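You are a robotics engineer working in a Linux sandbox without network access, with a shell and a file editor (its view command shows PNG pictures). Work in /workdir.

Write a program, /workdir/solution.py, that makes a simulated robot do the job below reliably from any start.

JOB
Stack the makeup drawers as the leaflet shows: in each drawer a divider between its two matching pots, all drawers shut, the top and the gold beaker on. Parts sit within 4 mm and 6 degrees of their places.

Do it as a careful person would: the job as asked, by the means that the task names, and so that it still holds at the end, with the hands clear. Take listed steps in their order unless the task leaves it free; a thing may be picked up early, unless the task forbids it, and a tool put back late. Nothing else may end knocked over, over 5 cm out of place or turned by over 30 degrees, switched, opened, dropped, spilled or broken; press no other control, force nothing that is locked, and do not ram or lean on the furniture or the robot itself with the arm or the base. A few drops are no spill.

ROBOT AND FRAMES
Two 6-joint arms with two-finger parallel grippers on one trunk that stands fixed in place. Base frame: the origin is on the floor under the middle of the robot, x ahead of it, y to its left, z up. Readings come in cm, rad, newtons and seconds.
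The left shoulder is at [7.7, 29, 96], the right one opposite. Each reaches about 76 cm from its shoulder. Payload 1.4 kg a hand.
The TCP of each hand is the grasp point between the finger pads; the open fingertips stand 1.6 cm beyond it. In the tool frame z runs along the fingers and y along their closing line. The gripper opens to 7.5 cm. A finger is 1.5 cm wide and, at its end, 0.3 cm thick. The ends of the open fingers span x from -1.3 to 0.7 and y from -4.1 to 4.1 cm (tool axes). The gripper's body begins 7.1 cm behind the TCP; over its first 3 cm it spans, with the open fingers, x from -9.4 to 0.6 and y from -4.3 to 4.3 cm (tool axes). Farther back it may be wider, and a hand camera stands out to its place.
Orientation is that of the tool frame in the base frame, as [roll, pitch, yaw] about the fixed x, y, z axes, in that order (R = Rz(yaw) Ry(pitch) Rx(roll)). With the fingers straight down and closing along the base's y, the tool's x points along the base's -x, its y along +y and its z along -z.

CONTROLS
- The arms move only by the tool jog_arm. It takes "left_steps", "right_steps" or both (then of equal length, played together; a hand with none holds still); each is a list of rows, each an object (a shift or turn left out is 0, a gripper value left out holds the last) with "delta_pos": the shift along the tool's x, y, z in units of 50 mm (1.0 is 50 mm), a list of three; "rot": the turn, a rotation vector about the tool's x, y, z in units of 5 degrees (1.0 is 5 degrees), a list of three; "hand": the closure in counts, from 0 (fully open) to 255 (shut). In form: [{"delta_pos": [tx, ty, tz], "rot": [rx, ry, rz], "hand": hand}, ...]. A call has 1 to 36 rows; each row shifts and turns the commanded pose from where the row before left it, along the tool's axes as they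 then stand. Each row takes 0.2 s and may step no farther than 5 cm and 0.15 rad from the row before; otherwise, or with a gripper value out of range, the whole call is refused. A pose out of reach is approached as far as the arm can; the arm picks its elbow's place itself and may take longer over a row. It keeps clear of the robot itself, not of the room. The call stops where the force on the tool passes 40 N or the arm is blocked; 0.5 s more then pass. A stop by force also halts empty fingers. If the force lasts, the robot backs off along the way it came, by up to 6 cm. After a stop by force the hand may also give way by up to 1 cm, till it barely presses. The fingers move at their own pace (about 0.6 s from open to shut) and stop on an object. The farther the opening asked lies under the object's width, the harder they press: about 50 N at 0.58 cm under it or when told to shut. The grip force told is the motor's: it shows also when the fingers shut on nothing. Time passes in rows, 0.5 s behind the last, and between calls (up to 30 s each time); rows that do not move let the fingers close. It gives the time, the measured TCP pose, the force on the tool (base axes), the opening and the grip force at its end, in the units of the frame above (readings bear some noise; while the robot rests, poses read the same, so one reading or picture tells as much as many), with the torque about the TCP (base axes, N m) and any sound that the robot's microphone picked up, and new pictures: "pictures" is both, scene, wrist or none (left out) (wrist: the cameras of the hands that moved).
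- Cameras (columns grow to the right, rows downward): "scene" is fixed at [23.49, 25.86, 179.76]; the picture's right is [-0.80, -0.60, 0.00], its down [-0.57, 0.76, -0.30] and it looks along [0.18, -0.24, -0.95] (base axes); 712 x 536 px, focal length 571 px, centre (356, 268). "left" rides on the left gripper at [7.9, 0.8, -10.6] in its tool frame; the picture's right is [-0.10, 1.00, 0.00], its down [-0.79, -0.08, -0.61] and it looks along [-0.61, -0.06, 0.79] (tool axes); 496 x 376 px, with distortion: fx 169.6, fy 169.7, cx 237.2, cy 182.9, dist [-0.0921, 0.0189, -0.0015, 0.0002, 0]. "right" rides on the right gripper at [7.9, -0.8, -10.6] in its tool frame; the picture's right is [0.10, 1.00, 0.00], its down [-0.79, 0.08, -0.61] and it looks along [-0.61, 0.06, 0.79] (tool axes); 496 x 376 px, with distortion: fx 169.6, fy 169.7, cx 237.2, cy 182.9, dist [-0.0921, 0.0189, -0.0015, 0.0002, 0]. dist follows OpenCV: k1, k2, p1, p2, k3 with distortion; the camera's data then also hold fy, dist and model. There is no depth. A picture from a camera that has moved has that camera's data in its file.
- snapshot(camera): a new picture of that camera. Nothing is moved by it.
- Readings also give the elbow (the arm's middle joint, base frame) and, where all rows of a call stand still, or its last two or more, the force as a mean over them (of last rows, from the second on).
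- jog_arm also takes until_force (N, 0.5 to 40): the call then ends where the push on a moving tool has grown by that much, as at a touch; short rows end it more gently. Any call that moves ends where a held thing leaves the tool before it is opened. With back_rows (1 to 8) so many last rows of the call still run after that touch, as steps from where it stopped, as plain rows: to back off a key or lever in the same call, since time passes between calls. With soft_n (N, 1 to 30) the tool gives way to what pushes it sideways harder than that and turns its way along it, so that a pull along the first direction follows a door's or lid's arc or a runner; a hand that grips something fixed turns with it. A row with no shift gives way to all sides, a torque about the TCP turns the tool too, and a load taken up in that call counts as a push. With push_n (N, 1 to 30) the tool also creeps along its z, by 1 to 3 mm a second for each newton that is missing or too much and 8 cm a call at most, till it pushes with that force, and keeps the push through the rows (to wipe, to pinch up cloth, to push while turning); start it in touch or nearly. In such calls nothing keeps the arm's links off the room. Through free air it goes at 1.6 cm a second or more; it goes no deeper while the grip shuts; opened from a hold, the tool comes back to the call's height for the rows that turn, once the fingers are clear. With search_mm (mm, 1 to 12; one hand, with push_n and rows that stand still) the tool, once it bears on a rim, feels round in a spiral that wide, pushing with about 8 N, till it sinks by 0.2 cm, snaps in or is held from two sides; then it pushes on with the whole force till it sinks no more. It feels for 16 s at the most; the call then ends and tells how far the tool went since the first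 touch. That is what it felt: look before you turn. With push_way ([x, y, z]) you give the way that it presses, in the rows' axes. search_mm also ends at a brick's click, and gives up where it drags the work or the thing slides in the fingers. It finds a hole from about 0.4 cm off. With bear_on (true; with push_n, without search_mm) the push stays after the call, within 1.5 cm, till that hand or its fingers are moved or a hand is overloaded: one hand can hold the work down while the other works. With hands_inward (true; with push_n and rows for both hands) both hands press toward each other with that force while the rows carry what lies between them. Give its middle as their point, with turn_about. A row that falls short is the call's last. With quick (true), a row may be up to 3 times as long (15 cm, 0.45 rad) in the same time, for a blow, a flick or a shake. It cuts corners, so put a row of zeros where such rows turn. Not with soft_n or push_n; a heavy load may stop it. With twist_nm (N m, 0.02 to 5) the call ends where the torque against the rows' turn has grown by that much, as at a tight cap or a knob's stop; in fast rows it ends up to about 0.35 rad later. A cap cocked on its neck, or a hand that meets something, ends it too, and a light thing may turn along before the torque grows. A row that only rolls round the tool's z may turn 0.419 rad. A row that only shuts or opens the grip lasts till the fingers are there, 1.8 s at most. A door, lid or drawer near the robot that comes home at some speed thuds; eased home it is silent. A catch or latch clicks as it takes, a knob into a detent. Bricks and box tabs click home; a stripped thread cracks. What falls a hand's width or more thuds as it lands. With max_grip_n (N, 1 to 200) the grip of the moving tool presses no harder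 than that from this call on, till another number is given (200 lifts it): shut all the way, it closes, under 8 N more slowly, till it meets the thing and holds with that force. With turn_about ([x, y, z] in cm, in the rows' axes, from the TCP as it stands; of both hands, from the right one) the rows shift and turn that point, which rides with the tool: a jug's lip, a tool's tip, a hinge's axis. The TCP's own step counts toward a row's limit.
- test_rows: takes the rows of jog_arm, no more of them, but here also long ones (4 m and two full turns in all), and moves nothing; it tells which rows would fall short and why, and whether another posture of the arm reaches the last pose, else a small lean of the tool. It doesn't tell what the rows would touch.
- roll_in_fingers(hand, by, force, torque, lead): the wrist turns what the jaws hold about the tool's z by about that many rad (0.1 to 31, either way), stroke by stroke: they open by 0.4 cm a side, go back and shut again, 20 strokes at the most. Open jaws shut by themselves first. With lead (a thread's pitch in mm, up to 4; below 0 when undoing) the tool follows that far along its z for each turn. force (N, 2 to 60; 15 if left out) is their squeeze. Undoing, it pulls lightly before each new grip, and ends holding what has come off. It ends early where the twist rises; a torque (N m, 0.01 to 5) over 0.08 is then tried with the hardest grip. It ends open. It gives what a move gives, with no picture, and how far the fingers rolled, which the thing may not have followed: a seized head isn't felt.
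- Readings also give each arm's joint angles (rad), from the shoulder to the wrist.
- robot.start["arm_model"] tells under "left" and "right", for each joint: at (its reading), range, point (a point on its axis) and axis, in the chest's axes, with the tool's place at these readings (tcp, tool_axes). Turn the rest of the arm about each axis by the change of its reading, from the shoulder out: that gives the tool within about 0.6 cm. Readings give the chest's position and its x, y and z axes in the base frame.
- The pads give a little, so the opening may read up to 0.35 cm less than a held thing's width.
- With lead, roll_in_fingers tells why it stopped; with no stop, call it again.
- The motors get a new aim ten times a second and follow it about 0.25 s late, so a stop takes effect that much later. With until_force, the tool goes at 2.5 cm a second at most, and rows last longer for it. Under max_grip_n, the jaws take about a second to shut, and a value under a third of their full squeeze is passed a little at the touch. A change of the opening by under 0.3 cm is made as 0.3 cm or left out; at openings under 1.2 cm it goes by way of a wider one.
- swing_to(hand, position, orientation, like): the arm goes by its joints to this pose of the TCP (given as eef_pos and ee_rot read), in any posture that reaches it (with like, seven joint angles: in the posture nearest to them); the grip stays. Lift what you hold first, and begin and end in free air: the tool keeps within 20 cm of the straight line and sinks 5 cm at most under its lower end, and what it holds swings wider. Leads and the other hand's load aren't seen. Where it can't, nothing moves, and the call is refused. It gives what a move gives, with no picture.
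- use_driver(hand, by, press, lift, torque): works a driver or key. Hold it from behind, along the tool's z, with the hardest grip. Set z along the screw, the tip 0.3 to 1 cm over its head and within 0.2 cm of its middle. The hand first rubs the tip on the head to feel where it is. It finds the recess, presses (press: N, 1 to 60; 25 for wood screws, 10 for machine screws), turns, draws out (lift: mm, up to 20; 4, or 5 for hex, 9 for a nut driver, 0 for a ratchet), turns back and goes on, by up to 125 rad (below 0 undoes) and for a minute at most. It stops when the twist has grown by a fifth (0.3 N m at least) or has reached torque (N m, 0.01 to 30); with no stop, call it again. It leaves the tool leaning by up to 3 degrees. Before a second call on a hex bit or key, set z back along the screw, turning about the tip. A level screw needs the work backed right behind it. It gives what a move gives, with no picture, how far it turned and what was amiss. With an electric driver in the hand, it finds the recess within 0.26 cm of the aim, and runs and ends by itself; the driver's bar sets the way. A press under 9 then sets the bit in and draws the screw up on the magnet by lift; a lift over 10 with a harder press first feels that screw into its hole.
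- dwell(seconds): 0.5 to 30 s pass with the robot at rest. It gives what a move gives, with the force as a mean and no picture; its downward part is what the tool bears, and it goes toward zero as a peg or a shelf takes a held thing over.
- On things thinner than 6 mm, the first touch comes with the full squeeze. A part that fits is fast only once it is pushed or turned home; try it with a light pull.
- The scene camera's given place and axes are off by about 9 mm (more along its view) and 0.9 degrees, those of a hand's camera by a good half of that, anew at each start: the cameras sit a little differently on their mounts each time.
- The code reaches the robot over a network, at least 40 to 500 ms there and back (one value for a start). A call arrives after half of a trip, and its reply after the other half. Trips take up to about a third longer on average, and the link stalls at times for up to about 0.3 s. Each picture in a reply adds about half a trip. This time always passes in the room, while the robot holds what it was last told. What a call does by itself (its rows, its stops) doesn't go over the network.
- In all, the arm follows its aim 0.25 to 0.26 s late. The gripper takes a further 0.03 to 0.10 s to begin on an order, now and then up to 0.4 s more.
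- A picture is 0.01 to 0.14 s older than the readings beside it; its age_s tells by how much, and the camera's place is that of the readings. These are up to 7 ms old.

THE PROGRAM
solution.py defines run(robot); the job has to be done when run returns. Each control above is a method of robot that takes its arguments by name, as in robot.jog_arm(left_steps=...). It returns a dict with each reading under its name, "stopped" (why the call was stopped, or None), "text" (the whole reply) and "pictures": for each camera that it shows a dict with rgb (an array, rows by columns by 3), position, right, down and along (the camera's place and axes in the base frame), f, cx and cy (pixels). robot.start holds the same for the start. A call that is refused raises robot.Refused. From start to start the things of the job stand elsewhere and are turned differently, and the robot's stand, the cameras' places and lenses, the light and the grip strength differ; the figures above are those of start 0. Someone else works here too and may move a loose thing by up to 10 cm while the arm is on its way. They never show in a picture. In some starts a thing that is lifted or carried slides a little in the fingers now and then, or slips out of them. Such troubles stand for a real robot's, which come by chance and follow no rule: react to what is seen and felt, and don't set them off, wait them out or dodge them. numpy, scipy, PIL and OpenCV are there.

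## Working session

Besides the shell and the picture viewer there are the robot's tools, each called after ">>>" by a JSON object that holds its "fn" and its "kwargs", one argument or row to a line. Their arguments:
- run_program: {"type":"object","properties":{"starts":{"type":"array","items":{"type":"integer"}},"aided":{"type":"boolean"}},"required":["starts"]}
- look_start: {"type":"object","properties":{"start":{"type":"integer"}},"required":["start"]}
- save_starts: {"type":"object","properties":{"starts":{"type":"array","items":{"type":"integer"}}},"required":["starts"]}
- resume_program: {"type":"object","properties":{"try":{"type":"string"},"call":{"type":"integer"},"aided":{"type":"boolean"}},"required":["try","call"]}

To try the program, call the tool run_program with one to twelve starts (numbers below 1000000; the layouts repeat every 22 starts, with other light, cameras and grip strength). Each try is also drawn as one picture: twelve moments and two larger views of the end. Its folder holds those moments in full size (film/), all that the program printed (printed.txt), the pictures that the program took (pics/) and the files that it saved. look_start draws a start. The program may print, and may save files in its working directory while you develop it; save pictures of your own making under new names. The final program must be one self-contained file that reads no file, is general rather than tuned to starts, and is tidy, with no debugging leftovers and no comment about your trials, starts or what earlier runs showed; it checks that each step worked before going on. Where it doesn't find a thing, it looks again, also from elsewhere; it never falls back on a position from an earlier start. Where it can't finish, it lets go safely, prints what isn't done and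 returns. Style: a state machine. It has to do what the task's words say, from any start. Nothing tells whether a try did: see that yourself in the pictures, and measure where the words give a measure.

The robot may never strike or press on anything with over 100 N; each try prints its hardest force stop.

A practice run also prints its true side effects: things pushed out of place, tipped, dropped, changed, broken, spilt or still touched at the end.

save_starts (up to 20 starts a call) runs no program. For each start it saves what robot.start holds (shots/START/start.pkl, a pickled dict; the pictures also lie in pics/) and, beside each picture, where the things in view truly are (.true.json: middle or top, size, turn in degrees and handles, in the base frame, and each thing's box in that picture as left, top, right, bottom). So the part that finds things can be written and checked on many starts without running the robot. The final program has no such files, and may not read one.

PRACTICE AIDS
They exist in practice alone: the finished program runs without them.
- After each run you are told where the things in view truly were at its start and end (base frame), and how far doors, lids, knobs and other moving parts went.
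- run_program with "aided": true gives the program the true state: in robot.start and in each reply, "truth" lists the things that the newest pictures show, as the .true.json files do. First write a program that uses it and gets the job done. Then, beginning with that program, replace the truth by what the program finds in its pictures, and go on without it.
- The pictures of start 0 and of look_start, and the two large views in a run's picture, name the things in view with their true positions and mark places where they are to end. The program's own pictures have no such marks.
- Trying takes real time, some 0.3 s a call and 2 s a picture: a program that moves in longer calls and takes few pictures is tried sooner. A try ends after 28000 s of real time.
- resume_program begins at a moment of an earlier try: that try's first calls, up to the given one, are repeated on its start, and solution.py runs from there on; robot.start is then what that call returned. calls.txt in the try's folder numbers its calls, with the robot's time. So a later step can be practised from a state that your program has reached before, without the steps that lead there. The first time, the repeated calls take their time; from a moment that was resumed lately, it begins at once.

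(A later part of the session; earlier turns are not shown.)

>>> {"fn": "run_program", "kwargs": {
  "starts": [4441,4442,4443,4444,4445,4446,4447,4448,4449,4450,4451]
}}

```text
start 4441: the program ran to its end; ended at 908 s after 274 calls; force stops 0; side effects: none; picture: runs/047_start4441/film.png
truly, at the start (base frame, cm): drawer tower base middle [52.1, 1.2, 78.1], turned -6.0 degrees; makeup drawer middle [52.0, 33.9, 76.6], turned -91.0 degrees; drawer divider middle [55.7, -18.6, 76.7], turned -91.0 degrees; face balm pot middle [39.7, -17.4, 76.1], turned -91.0 degrees; face balm pot middle [48.2, -24.1, 76.1], turned -149.0 degrees; stacking frame middle [65.1, 16.3, 77.5], turned -91.0 degrees; makeup drawer middle [52.6, 16.4, 76.6], turned -91.0 degrees; drawer divider middle [55.6, -22.6, 76.7], turned -91.0 degrees; eye shadow pot middle [39.5, -31.4, 76.1], turned -91.0 degrees; eye shadow pot middle [46.7, -17.5, 76.1], turned -91.0 degrees; stacking frame middle [38.7, 18.1, 77.5], turned 9.0 degrees; makeup drawer middle [40.2, 34.1, 76.6], turned -91.0 degrees; drawer divider middle [55.6, -26.6, 76.7], turned -91.0 degrees; lip balm pot middle [39.6, -24.4, 76.1], turned -91.0 degrees; lip balm pot middle [47.4, -30.9, 76.1], turned 167.0 degrees; tower top middle [65.3, 33.8, 76.7], turned -91.0 degrees
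truly, at the end (base frame, cm): drawer tower base middle [42.2, -2.7, 78.1], turned -89.0 degrees; makeup drawer middle [41.2, -2.8, 78.3], turned -89.0 degrees; drawer divider middle [42.1, -2.6, 87.6], turned -89.0 degrees; stacking frame middle [42.3, -2.7, 87.9], turned -89.0 degrees; makeup drawer middle [41.2, -2.7, 82.9], turned -89.0 degrees; drawer divider middle [42.0, -2.7, 78.4], turned -89.0 degrees; eye shadow pot middle [42.0, -5.5, 82.8], turned 0.0 degrees; eye shadow pot middle [41.9, 0.3, 82.8], turned -17.0 degrees; stacking frame middle [42.2, -2.7, 83.3], turned -89.0 degrees; makeup drawer middle [41.2, -2.7, 87.5], turned -89.0 degrees; drawer divider middle [42.0, -2.7, 83.0], turned -88.0 degrees; lip balm pot middle [42.0, -5.6, 87.4], turned -14.0 degrees; lip balm pot middle [41.9, 0.2, 87.4], turned -103.0 degrees; tower top middle [42.3, -2.7, 91.7], turned -89.0 degrees; brush beaker middle [42.3, 0.5, 93.9], turned -62.0 degrees; divider holder middle [55.6, -22.6, 75.4], turned -91.0 degrees

start 4442: the program ran to its end; ended at 900 s after 271 calls; force stops 0; side effects: none; picture: runs/047_start4442/film.png
truly, at the start (base frame, cm): drawer tower base middle [60.1, -1.8, 78.1], turned 51.0 degrees; makeup drawer middle [50.4, 35.5, 76.6], turned -90.0 degrees; drawer divider middle [54.8, -17.0, 76.7], turned -90.0 degrees; face balm pot middle [38.8, -16.0, 76.1], turned -90.0 degrees; face balm pot middle [47.6, -24.0, 76.1], turned -104.0 degrees; stacking frame middle [63.7, 18.0, 77.5], turned -90.0 degrees; makeup drawer middle [51.2, 18.0, 76.6], turned -90.0 degrees; drawer divider middle [54.8, -21.0, 76.7], turned -90.0 degrees; eye shadow pot middle [38.8, -30.0, 76.1], turned -90.0 degrees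; eye shadow pot middle [45.8, -16.0, 76.1], turned -90.0 degrees; stacking frame middle [38.1, 15.0, 77.5], turned 91.0 degrees; makeup drawer middle [38.6, 35.5, 76.6], turned -90.0 degrees; drawer divider middle [54.8, -25.0, 76.7], turned -90.0 degrees; lip balm pot middle [38.8, -23.0, 76.1], turned -90.0 degrees; lip balm pot middle [45.8, -30.0, 76.1], turned -90.0 degrees; tower top middle [63.7, 35.5, 76.7], turned -90.0 degrees
truly, at the end (base frame, cm): drawer tower base middle [44.7, -3.2, 78.1], turned 180.0 degrees; makeup drawer middle [44.7, -2.2, 78.3], turned 180.0 degrees; stacking frame middle [44.7, -3.3, 87.9], turned 180.0 degrees; makeup drawer middle [44.8, -2.2, 82.9], turned 180.0 degrees; stacking frame middle [44.7, -3.2, 83.3], turned 180.0 degrees; makeup drawer middle [44.7, -2.2, 87.5], turned 180.0 degrees; lip balm pot middle [47.7, -3.0, 87.4], turned -101.0 degrees; lip balm pot middle [41.7, -3.0, 87.4], turned -74.0 degrees; tower top middle [44.6, -3.2, 91.7], turned 180.0 degrees; brush beaker middle [47.9, -3.3, 93.9], turned -49.0 degrees; divider holder middle [54.8, -20.8, 75.4], turned -91.0 degrees

start 4443: the program ran to its end; ended at 986 s after 278 calls; force stops 0; side effects: none; picture: runs/047_start4443/film.png
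truly, at the start (base frame, cm): drawer tower base middle [61.4, -4.7, 78.1], turned -143.0 degrees; makeup drawer middle [50.0, 34.1, 76.6], turned -89.0 degrees; drawer divider middle [55.3, -18.3, 76.7], turned -89.0 degrees; face balm pot middle [39.3, -17.7, 76.1], turned -89.0 degrees; face balm pot middle [46.5, -24.5, 76.1], turned -89.0 degrees; stacking frame middle [63.7, 16.8, 77.5], turned -89.0 degrees; makeup drawer middle [51.4, 19.3, 76.6], turned 15.0 degrees; drawer divider middle [55.4, -22.3, 76.7], turned -89.0 degrees; eye shadow pot middle [39.6, -31.6, 76.1], turned -89.0 degrees; eye shadow pot middle [46.3, -17.5, 76.1], turned -89.0 degrees; stacking frame middle [31.9, 12.6, 77.3], turned 26.0 degrees; makeup drawer middle [38.2, 33.8, 76.6], turned -89.0 degrees; drawer divider middle [55.5, -26.3, 76.7], turned -89.0 degrees; lip balm pot middle [39.5, -24.7, 76.1], turned -89.0 degrees; lip balm pot middle [46.6, -31.5, 76.1], turned -89.0 degrees; tower top middle [63.3, 34.3, 76.7], turned -89.0 degrees
truly, at the end (base frame, cm): drawer tower base middle [41.1, -3.6, 78.1], turned -89.0 degrees; makeup drawer middle [39.9, -3.6, 78.3], turned -89.0 degrees; drawer divider middle [40.8, -3.6, 78.4], turned -89.0 degrees; stacking frame middle [41.2, -3.5, 87.9], turned -89.0 degrees; makeup drawer middle [40.1, -3.5, 82.9], turned -89.0 degrees; drawer divider middle [40.9, -3.5, 83.0], turned -89.0 degrees; eye shadow pot middle [40.8, -0.5, 82.8], turned 0.0 degrees; eye shadow pot middle [40.9, -6.4, 82.8], turned -27.0 degrees; stacking frame middle [41.2, -3.5, 83.3], turned -89.0 degrees; makeup drawer middle [40.1, -3.5, 87.5], turned -89.0 degrees; drawer divider middle [40.9, -3.4, 87.6], turned -89.0 degrees; lip balm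 pot middle [41.0, -6.3, 87.4], turned 17.0 degrees; tower top middle [41.2, -3.5, 91.7], turned -89.0 degrees; brush beaker middle [41.2, -0.1, 93.9], turned -36.0 degrees; divider holder middle [55.4, -22.3, 75.4], turned -89.0 degrees

start 4444: the program ran to its end; ended at 970 s after 254 calls; force stops 0; side effects: none; picture: runs/047_start4444/film.png
truly, at the start (base frame, cm): drawer tower base middle [54.3, 0.4, 78.1], turned 161.0 degrees; makeup drawer middle [50.3, 34.3, 76.6], turned -91.0 degrees; drawer divider middle [53.8, -18.2, 76.7], turned -91.0 degrees; face balm pot middle [37.8, -17.0, 76.1], turned -91.0 degrees; face balm pot middle [45.8, -22.5, 76.1], turned -1.0 degrees; stacking frame middle [63.4, 16.6, 77.5], turned -91.0 degrees; makeup drawer middle [50.9, 16.8, 76.6], turned -91.0 degrees; drawer divider middle [53.7, -22.2, 76.7], turned -91.0 degrees; eye shadow pot middle [37.6, -31.0, 76.1], turned -91.0 degrees; eye shadow pot middle [44.8, -17.1, 76.1], turned -91.0 degrees; stacking frame middle [30.4, 17.6, 77.2], turned -66.0 degrees; makeup drawer middle [38.5, 34.5, 76.6], turned -91.0 degrees; drawer divider middle [53.7, -26.2, 76.7], turned -91.0 degrees; lip balm pot middle [37.7, -24.0, 76.1], turned -91.0 degrees; lip balm pot middle [44.6, -31.1, 76.1], turned -91.0 degrees; tower top middle [63.6, 34.1, 76.7], turned -91.0 degrees
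truly, at the end (base frame, cm): drawer tower base middle [41.0, -2.5, 78.1], turned -89.0 degrees; makeup drawer middle [39.9, -2.5, 78.3], turned -89.0 degrees; drawer divider middle [40.8, -2.5, 83.0], turned -89.0 degrees; stacking frame middle [41.1, -2.5, 83.3], turned -89.0 degrees; makeup drawer middle [40.0, -2.5, 82.9], turned -89.0 degrees; drawer divider middle [40.9, -2.4, 87.6], turned -89.0 degrees; eye shadow pot middle [40.8, -5.5, 82.8], turned -5.0 degrees; eye shadow pot middle [40.8, 0.4, 82.8], turned -17.0 degrees; stacking frame middle [41.1, -2.5, 87.9], turned -89.0 degrees; makeup drawer middle [40.0, -2.5, 87.5], turned -89.0 degrees; drawer divider middle [40.7, -2.5, 78.4], turned -89.0 degrees; lip balm pot middle [40.7, 0.6, 87.4], turned -12.0 degrees; lip balm pot middle [40.8, -5.3, 87.4], turned 12.0 degrees; tower top middle [41.1, -2.5, 91.7], turned -89.0 degrees; brush beaker middle [41.1, 0.9, 93.9], turned -73.0 degrees; divider holder middle [53.7, -22.3, 75.4], turned -92.0 degrees

start 4445: the program ran to its end; ended at 1024 s after 273 calls; force stops 0; side effects: none; picture: runs/047_start4445/film.png
truly, at the start (base frame, cm): drawer tower base middle [59.4, -3.7, 78.1], turned -76.0 degrees; makeup drawer middle [50.0, 33.2, 76.6], turned -89.0 degrees; drawer divider middle [55.5, -19.2, 76.7], turned -89.0 degrees; face balm pot middle [39.5, -18.6, 76.1], turned -89.0 degrees; face balm pot middle [46.7, -25.4, 76.1], turned -89.0 degrees; stacking frame middle [63.7, 16.0, 77.5], turned -89.0 degrees; makeup drawer middle [52.8, 16.2, 76.6], turned -81.0 degrees; drawer divider middle [55.6, -23.2, 76.7], turned -89.0 degrees; eye shadow pot middle [39.8, -32.6, 76.1], turned -89.0 degrees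; eye shadow pot middle [46.5, -18.4, 76.1], turned -89.0 degrees; stacking frame middle [32.8, 11.3, 77.4], turned 121.0 degrees; makeup drawer middle [38.2, 32.9, 76.6], turned -89.0 degrees; drawer divider middle [55.7, -27.2, 76.7], turned -89.0 degrees; lip balm pot middle [39.7, -25.6, 76.1], turned -89.0 degrees; lip balm pot middle [46.8, -32.4, 76.1], turned -89.0 degrees; tower top middle [63.3, 33.5, 76.7], turned -89.0 degrees
truly, at the end (base frame, cm): drawer tower base middle [42.7, -5.8, 78.1], turned -89.0 degrees; makeup drawer middle [41.7, -5.8, 78.3], turned -89.0 degrees; drawer divider middle [42.5, -5.8, 83.0], turned -89.0 degrees; stacking frame middle [42.8, -5.7, 87.9], turned -89.0 degrees; makeup drawer middle [41.7, -5.8, 82.9], turned -89.0 degrees; drawer divider middle [42.6, -5.6, 87.6], turned -90.0 degrees; eye shadow pot middle [42.5, -2.9, 82.8], turned 3.0 degrees; eye shadow pot middle [42.5, -8.6, 82.8], turned 50.0 degrees; stacking frame middle [42.8, -5.7, 83.3], turned -89.0 degrees; makeup drawer middle [41.7, -5.6, 87.5], turned -89.0 degrees; drawer divider middle [42.5, -5.8, 78.4], turned -89.0 degrees; lip balm pot middle [42.5, -2.7, 87.4], turned -6.0 degrees; lip balm pot middle [42.6, -8.6, 87.4], turned 16.0 degrees; tower top middle [42.8, -5.7, 91.7], turned -89.0 degrees; brush beaker middle [42.9, -2.4, 93.9], turned -46.0 degrees; divider holder middle [55.6, -23.5, 75.4], turned -89.0 degrees

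start 4446: the program ran to its end; ended at 971 s after 254 calls; force stops 0; side effects: none; picture: runs/047_start4446/film.png
truly, at the start (base frame, cm): drawer tower base middle [56.8, -2.4, 78.1], turned 56.0 degrees; makeup drawer middle [50.7, 35.5, 76.6], turned -90.0 degrees; drawer divider middle [55.0, -17.0, 76.7], turned -90.0 degrees; face balm pot middle [39.0, -16.0, 76.1], turned -90.0 degrees; face balm pot middle [46.0, -23.0, 76.1], turned -90.0 degrees; stacking frame middle [64.0, 18.0, 77.5], turned -90.0 degrees; makeup drawer middle [51.5, 18.0, 76.6], turned -90.0 degrees; drawer divider middle [55.0, -21.0, 76.7], turned -90.0 degrees; eye shadow pot middle [39.0, -30.0, 76.1], turned -90.0 degrees; eye shadow pot middle [46.0, -16.0, 76.1], turned -90.0 degrees; stacking frame middle [30.3, 13.6, 77.2], turned -115.0 degrees; makeup drawer middle [38.9, 35.5, 76.6], turned -90.0 degrees; drawer divider middle [55.0, -25.0, 76.7], turned -90.0 degrees; lip balm pot middle [39.0, -23.0, 76.1], turned -90.0 degrees; lip balm pot middle [46.0, -30.0, 76.1], turned -90.0 degrees; tower top middle [64.0, 35.5, 76.7], turned -90.0 degrees
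truly, at the end (base frame, cm): drawer tower base middle [42.0, -1.5, 78.1], turned -90.0 degrees; makeup drawer middle [40.9, -1.5, 78.3], turned -90.0 degrees; drawer divider middle [41.9, -1.5, 87.6], turned -90.0 degrees; stacking frame middle [42.1, -1.5, 87.9], turned -90.0 degrees; makeup drawer middle [41.0, -1.4, 82.9], turned -90.0 degrees; drawer divider middle [41.8, -1.4, 83.0], turned -90.0 degrees; eye shadow pot middle [41.7, 1.5, 82.8], turned -8.0 degrees; eye shadow pot middle [41.8, -4.4, 82.8], turned -18.0 degrees; stacking frame middle [42.0, -1.5, 83.3], turned -90.0 degrees; makeup drawer middle [41.0, -1.5, 87.5], turned -90.0 degrees; drawer divider middle [41.7, -1.6, 78.4], turned -90.0 degrees; lip balm pot middle [41.8, 1.5, 87.4], turned -12.0 degrees; lip balm pot middle [41.8, -4.5, 87.4], turned 11.0 degrees; tower top middle [42.1, -1.6, 91.7], turned -90.0 degrees; brush beaker middle [42.2, 1.8, 93.9], turned -72.0 degrees; divider holder middle [55.0, -21.1, 75.4], turned -89.0 degrees

start 4447: the program ran to its end; ended at 884 s after 265 calls; force stops 0; side effects: none; picture: runs/047_start4447/film.png
truly, at the start (base frame, cm): drawer tower base middle [60.6, 17.8, 78.1], turned 160.0 degrees; makeup drawer middle [50.6, 54.3, 76.6], turned -89.0 degrees; drawer divider middle [55.4, 1.8, 76.7], turned -89.0 degrees; face balm pot middle [39.4, 2.7, 76.1], turned -89.0 degrees; face balm pot middle [46.5, -4.3, 76.1], turned -89.0 degrees; stacking frame middle [39.3, 33.9, 77.5], turned -102.0 degrees; makeup drawer middle [51.6, 36.8, 76.6], turned -89.0 degrees; drawer divider middle [55.4, -2.2, 76.7], turned -89.0 degrees; eye shadow pot middle [39.5, -11.3, 76.1], turned -89.0 degrees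; eye shadow pot middle [45.7, 3.7, 76.1], turned -42.0 degrees; stacking frame middle [32.0, 16.9, 77.3], turned -61.0 degrees; makeup drawer middle [38.8, 54.2, 76.6], turned -89.0 degrees; drawer divider middle [55.5, -6.2, 76.7], turned -89.0 degrees; lip balm pot middle [39.5, -4.3, 76.1], turned -89.0 degrees; lip balm pot middle [46.5, -11.3, 76.1], turned -89.0 degrees; tower top middle [63.8, 50.5, 76.7], turned -91.0 degrees
truly, at the end (base frame, cm): drawer tower base middle [53.3, 18.0, 78.1], turned -165.0 degrees; makeup drawer middle [53.1, 19.0, 78.3], turned -165.0 degrees; stacking frame middle [53.4, 18.0, 83.3], turned -165.0 degrees; makeup drawer middle [53.2, 19.0, 82.9], turned -165.0 degrees; stacking frame middle [53.4, 18.0, 87.9], turned -165.0 degrees; makeup drawer middle [53.2, 19.1, 87.5], turned -165.0 degrees; lip balm pot middle [50.5, 17.6, 87.4], turned -25.0 degrees; tower top middle [53.5, 18.0, 91.7], turned -164.0 degrees; brush beaker middle [56.8, 18.9, 93.9], turned -89.0 degrees; green felt board middle [51.8, 17.8, 74.4], turned -89.0 degrees

start 4448: the program ran to its end; ended at 849 s after 255 calls; force stops 0; side effects: none; picture: runs/047_start4448/film.png
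truly, at the start (base frame, cm): drawer tower base middle [51.8, 1.7, 78.1], turned 165.0 degrees; makeup drawer middle [47.7, 30.9, 76.6], turned -79.0 degrees; drawer divider middle [51.3, -17.8, 76.7], turned -90.0 degrees; face balm pot middle [35.3, -16.7, 76.1], turned -90.0 degrees; face balm pot middle [42.3, -23.8, 76.1], turned -90.0 degrees; stacking frame middle [60.5, 17.1, 77.5], turned -90.0 degrees; makeup drawer middle [48.0, 17.2, 76.6], turned -90.0 degrees; drawer divider middle [51.3, -21.8, 76.7], turned -90.0 degrees; eye shadow pot middle [35.2, -30.7, 76.1], turned -90.0 degrees; eye shadow pot middle [42.3, -16.8, 76.1], turned -90.0 degrees; stacking frame middle [33.4, 16.4, 77.5], turned 81.0 degrees; makeup drawer middle [35.5, 34.8, 76.6], turned -90.0 degrees; drawer divider middle [51.3, -25.8, 76.7], turned -90.0 degrees; lip balm pot middle [35.3, -23.7, 76.1], turned -90.0 degrees; lip balm pot middle [42.2, -30.8, 76.1], turned -90.0 degrees; tower top middle [60.6, 34.6, 76.7], turned -90.0 degrees
truly, at the end (base frame, cm): drawer tower base middle [40.1, -2.2, 78.1], turned -75.0 degrees; makeup drawer middle [39.0, -2.4, 78.3], turned -75.0 degrees; drawer divider middle [39.8, -2.2, 78.4], turned -75.0 degrees; face balm pot middle [40.5, -5.0, 78.2], turned -1.0 degrees; face balm pot middle [39.0, 0.6, 78.2], turned 6.0 degrees; stacking frame middle [40.1, -2.1, 87.9], turned -76.0 degrees; makeup drawer middle [39.1, -2.5, 82.9], turned -75.0 degrees; drawer divider middle [39.9, -2.2, 83.0], turned -75.0 degrees; eye shadow pot middle [40.5, -5.0, 82.8], turned 17.0 degrees; stacking frame middle [40.1, -2.2, 83.3], turned -75.0 degrees; makeup drawer middle [39.0, -2.4, 87.5], turned -76.0 degrees; lip balm pot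 middle [39.1, 0.7, 87.4], turned 10.0 degrees; lip balm pot middle [40.4, -5.1, 87.4], turned 13.0 degrees; tower top middle [40.1, -2.1, 91.7], turned -76.0 degrees; brush beaker middle [39.4, 1.1, 93.9], turned 126.0 degrees; divider holder middle [51.3, -21.8, 75.4], turned -90.0 degrees

start 4449: the program ran to its end; ended at 1061 s after 298 calls; force stops 0; side effects: none; picture: runs/047_start4449/film.png
truly, at the start (base frame, cm): drawer tower base middle [61.1, -0.5, 78.1], turned 133.0 degrees; makeup drawer middle [50.7, 35.5, 76.6], turned -90.0 degrees; drawer divider middle [55.0, -17.0, 76.7], turned -90.0 degrees; face balm pot middle [39.0, -16.0, 76.1], turned -90.0 degrees; face balm pot middle [46.0, -23.0, 76.1], turned -90.0 degrees; stacking frame middle [64.0, 18.0, 77.5], turned -90.0 degrees; makeup drawer middle [51.5, 18.0, 76.6], turned -90.0 degrees; drawer divider middle [55.0, -21.0, 76.7], turned -90.0 degrees; eye shadow pot middle [39.0, -30.0, 76.1], turned -90.0 degrees; eye shadow pot middle [46.0, -16.0, 76.1], turned -90.0 degrees; stacking frame middle [32.1, 14.6, 77.3], turned -122.0 degrees; makeup drawer middle [38.9, 35.5, 76.6], turned -90.0 degrees; drawer divider middle [55.0, -25.0, 76.7], turned -90.0 degrees; lip balm pot middle [39.0, -23.0, 76.1], turned -90.0 degrees; lip balm pot middle [46.0, -30.0, 76.1], turned -90.0 degrees; tower top middle [64.0, 35.5, 76.7], turned -90.0 degrees
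truly, at the end (base frame, cm): drawer tower base middle [43.9, -1.8, 78.1], turned -90.0 degrees; makeup drawer middle [42.8, -1.8, 78.3], turned -90.0 degrees; drawer divider middle [43.8, -1.8, 87.6], turned -89.0 degrees; stacking frame middle [44.0, -1.8, 87.9], turned -89.0 degrees; makeup drawer middle [42.9, -1.8, 82.9], turned -89.0 degrees; drawer divider middle [43.7, -1.8, 83.0], turned -89.0 degrees; eye shadow pot middle [43.7, -4.7, 82.8], turned -4.0 degrees; eye shadow pot middle [43.7, 1.1, 82.8], turned -15.0 degrees; stacking frame middle [43.9, -1.7, 83.3], turned -89.0 degrees; makeup drawer middle [42.9, -1.9, 87.5], turned -89.0 degrees; drawer divider middle [43.7, -1.8, 78.4], turned -90.0 degrees; lip balm pot middle [43.8, -4.8, 87.4], turned 12.0 degrees; tower top middle [44.0, -1.8, 91.7], turned -89.0 degrees; brush beaker middle [44.0, 1.4, 93.9], turned -60.0 degrees; divider holder middle [55.0, -21.2, 75.4], turned -90.0 degrees

start 4450: the program ran to its end; ended at 918 s after 263 calls; force stops 0; side effects: none; picture: runs/047_start4450/film.png
truly, at the start (base frame, cm): drawer tower base middle [61.0, -3.2, 78.1], turned 51.0 degrees; makeup drawer middle [50.5, 34.7, 76.6], turned -89.0 degrees; drawer divider middle [56.2, -17.7, 76.7], turned -89.0 degrees; face balm pot middle [39.7, -15.4, 76.1], turned 85.0 degrees; face balm pot middle [47.3, -23.9, 76.1], turned -89.0 degrees; stacking frame middle [64.2, 17.5, 77.5], turned -89.0 degrees; makeup drawer middle [51.7, 17.2, 76.6], turned -89.0 degrees; drawer divider middle [56.3, -21.7, 76.7], turned -89.0 degrees; eye shadow pot middle [40.5, -31.1, 76.1], turned -89.0 degrees; eye shadow pot middle [47.1, -16.9, 76.1], turned -89.0 degrees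; stacking frame middle [33.4, 16.1, 77.4], turned 177.0 degrees; makeup drawer middle [38.7, 34.4, 76.6], turned -89.0 degrees; drawer divider middle [56.4, -25.7, 76.7], turned -89.0 degrees; lip balm pot middle [40.3, -24.1, 76.1], turned -89.0 degrees; lip balm pot middle [47.5, -30.9, 76.1], turned -89.0 degrees; tower top middle [63.8, 35.0, 76.7], turned -89.0 degrees
truly, at the end (base frame, cm): drawer tower base middle [41.6, -1.5, 78.1], turned -91.0 degrees; makeup drawer middle [40.5, -1.4, 78.3], turned -91.0 degrees; drawer divider middle [41.4, -1.4, 78.4], turned -90.0 degrees; stacking frame middle [41.6, -1.4, 87.9], turned -91.0 degrees; makeup drawer middle [40.5, -1.4, 82.9], turned -90.0 degrees; stacking frame middle [41.6, -1.4, 83.3], turned -90.0 degrees; makeup drawer middle [40.6, -1.3, 87.5], turned -91.0 degrees; drawer divider middle [41.4, -1.4, 83.0], turned -90.0 degrees; lip balm pot middle [41.4, -4.2, 87.4], turned 12.0 degrees; tower top middle [41.7, -1.4, 91.7], turned -91.0 degrees; brush beaker middle [41.8, 1.9, 93.9], turned -59.0 degrees; divider holder middle [56.3, -21.9, 75.4], turned -88.0 degrees

start 4451: the program ran to its end; ended at 889 s after 265 calls; force stops 0; side effects: none; picture: runs/047_start4451/film.png
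truly, at the start (base frame, cm): drawer tower base middle [50.8, -4.6, 78.1], turned 142.0 degrees; makeup drawer middle [41.2, 30.3, 76.6], turned -91.0 degrees; drawer divider middle [44.2, -22.3, 76.7], turned -91.0 degrees; face balm pot middle [28.2, -20.9, 76.1], turned -91.0 degrees; face balm pot middle [35.1, -28.1, 76.1], turned -91.0 degrees; stacking frame middle [54.0, 12.5, 77.5], turned -91.0 degrees; makeup drawer middle [41.5, 12.8, 76.6], turned -91.0 degrees; drawer divider middle [44.1, -26.3, 76.7], turned -91.0 degrees; eye shadow pot middle [27.9, -34.9, 76.1], turned -91.0 degrees; eye shadow pot middle [34.4, -20.1, 76.1], turned 176.0 degrees; stacking frame middle [20.3, 15.0, 77.2], turned -70.0 degrees; makeup drawer middle [29.4, 30.5, 76.6], turned -91.0 degrees; drawer divider middle [44.0, -30.3, 76.7], turned -91.0 degrees; lip balm pot middle [28.1, -27.9, 76.1], turned -91.0 degrees; lip balm pot middle [34.9, -35.1, 76.1], turned -91.0 degrees; tower top middle [54.5, 29.9, 76.7], turned -91.0 degrees
truly, at the end (base frame, cm): drawer tower base middle [31.1, -5.6, 78.1], turned -91.0 degrees; makeup drawer middle [30.0, -5.6, 78.3], turned -90.0 degrees; stacking frame middle [31.2, -5.6, 83.3], turned -91.0 degrees; makeup drawer middle [30.1, -5.5, 82.9], turned -91.0 degrees; stacking frame middle [31.2, -5.5, 87.9], turned -91.0 degrees; makeup drawer middle [30.1, -5.5, 87.5], turned -91.0 degrees; tower top middle [31.2, -5.6, 91.7], turned -91.0 degrees; brush beaker middle [31.3, -2.3, 93.9], turned -45.0 degrees; divider holder middle [44.1, -26.1, 75.4], turned -92.0 degrees; red t-shirt middle [50.2, 51.4, 78.4], its own corners (two of the hem, then the upper outer ends) [[51.0, 42.0, 74.3], [48.4, 52.4, 74.2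], [63.1, 43.3, 75.2], [44.3, 44.5, 74.1]], the middle of its top edge [53.4, 62.4, 74.5], 12% lying open; green felt board middle [41.1, -6.2, 74.4], turned -91.0 degrees
```

```bash
cd /workdir; cat runs/04[67]_*/printed.txt | wc -c; cat runs/04[67]_*/calls.txt | awk '{print $4,$5,$6,$7}' | sort | uniq -c; md5sum solution.py runs/047_start4451/solution.py runs/046_start4430/solution.py; python - <<'E'
import cv2,glob,numpy as np
tiles=[]
for d in sorted(glob.glob('/workdir/runs/04[67]_start*')):
    a=cv2.imread(sorted(glob.glob(d+'/film/*.png'))[-1])
    c=cv2.resize(a[70:370,120:480],(264,220),interpolation=cv2.INTER_AREA)
    cv2.putText(c,d[-4:],(4,16),0,.55,(0,0,255),2); tiles.append(c)
tiles+=[0*tiles[0]]*(24-len(tiles))
cv2.imwrite('/workdir/tmp/s.png',np.vstack([np.hstack(tiles[i:i+6]) for i in range(0,24,6)]))
E
```

```text
0
   5976 jog_arm   
     27 snapshot   
      4 swing_to   
7cb7934724a1a6f6a18f03fba5e1f2a4  solution.py
7cb7934724a1a6f6a18f03fba5e1f2a4  runs/047_start4451/solution.py
7cb7934724a1a6f6a18f03fba5e1f2a4  runs/046_start4430/solution.py
```

View /workdir/tmp/s.png

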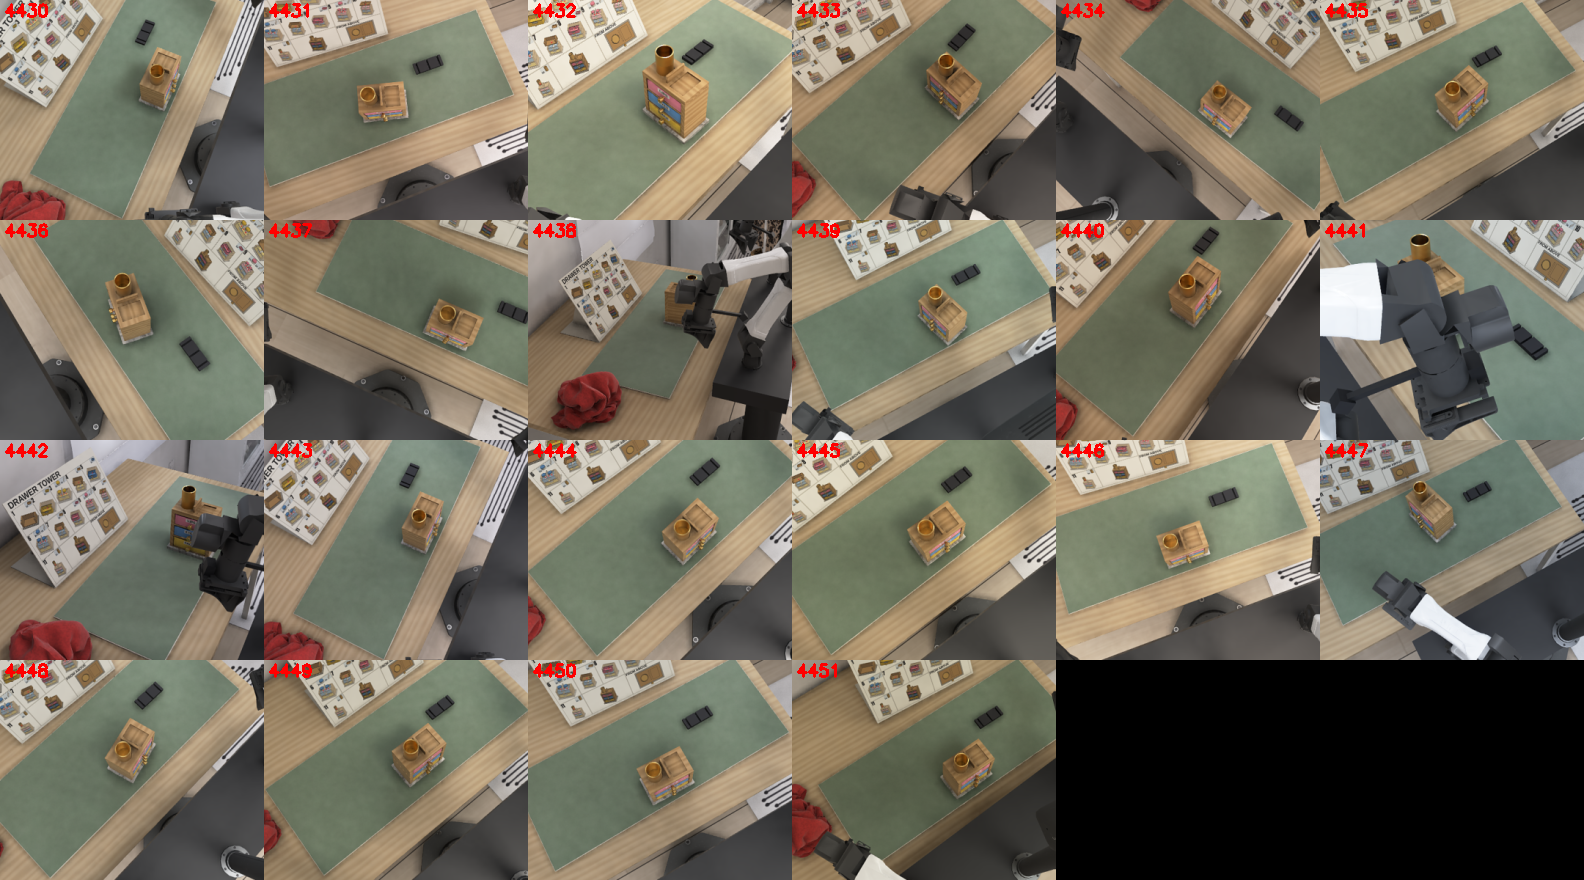

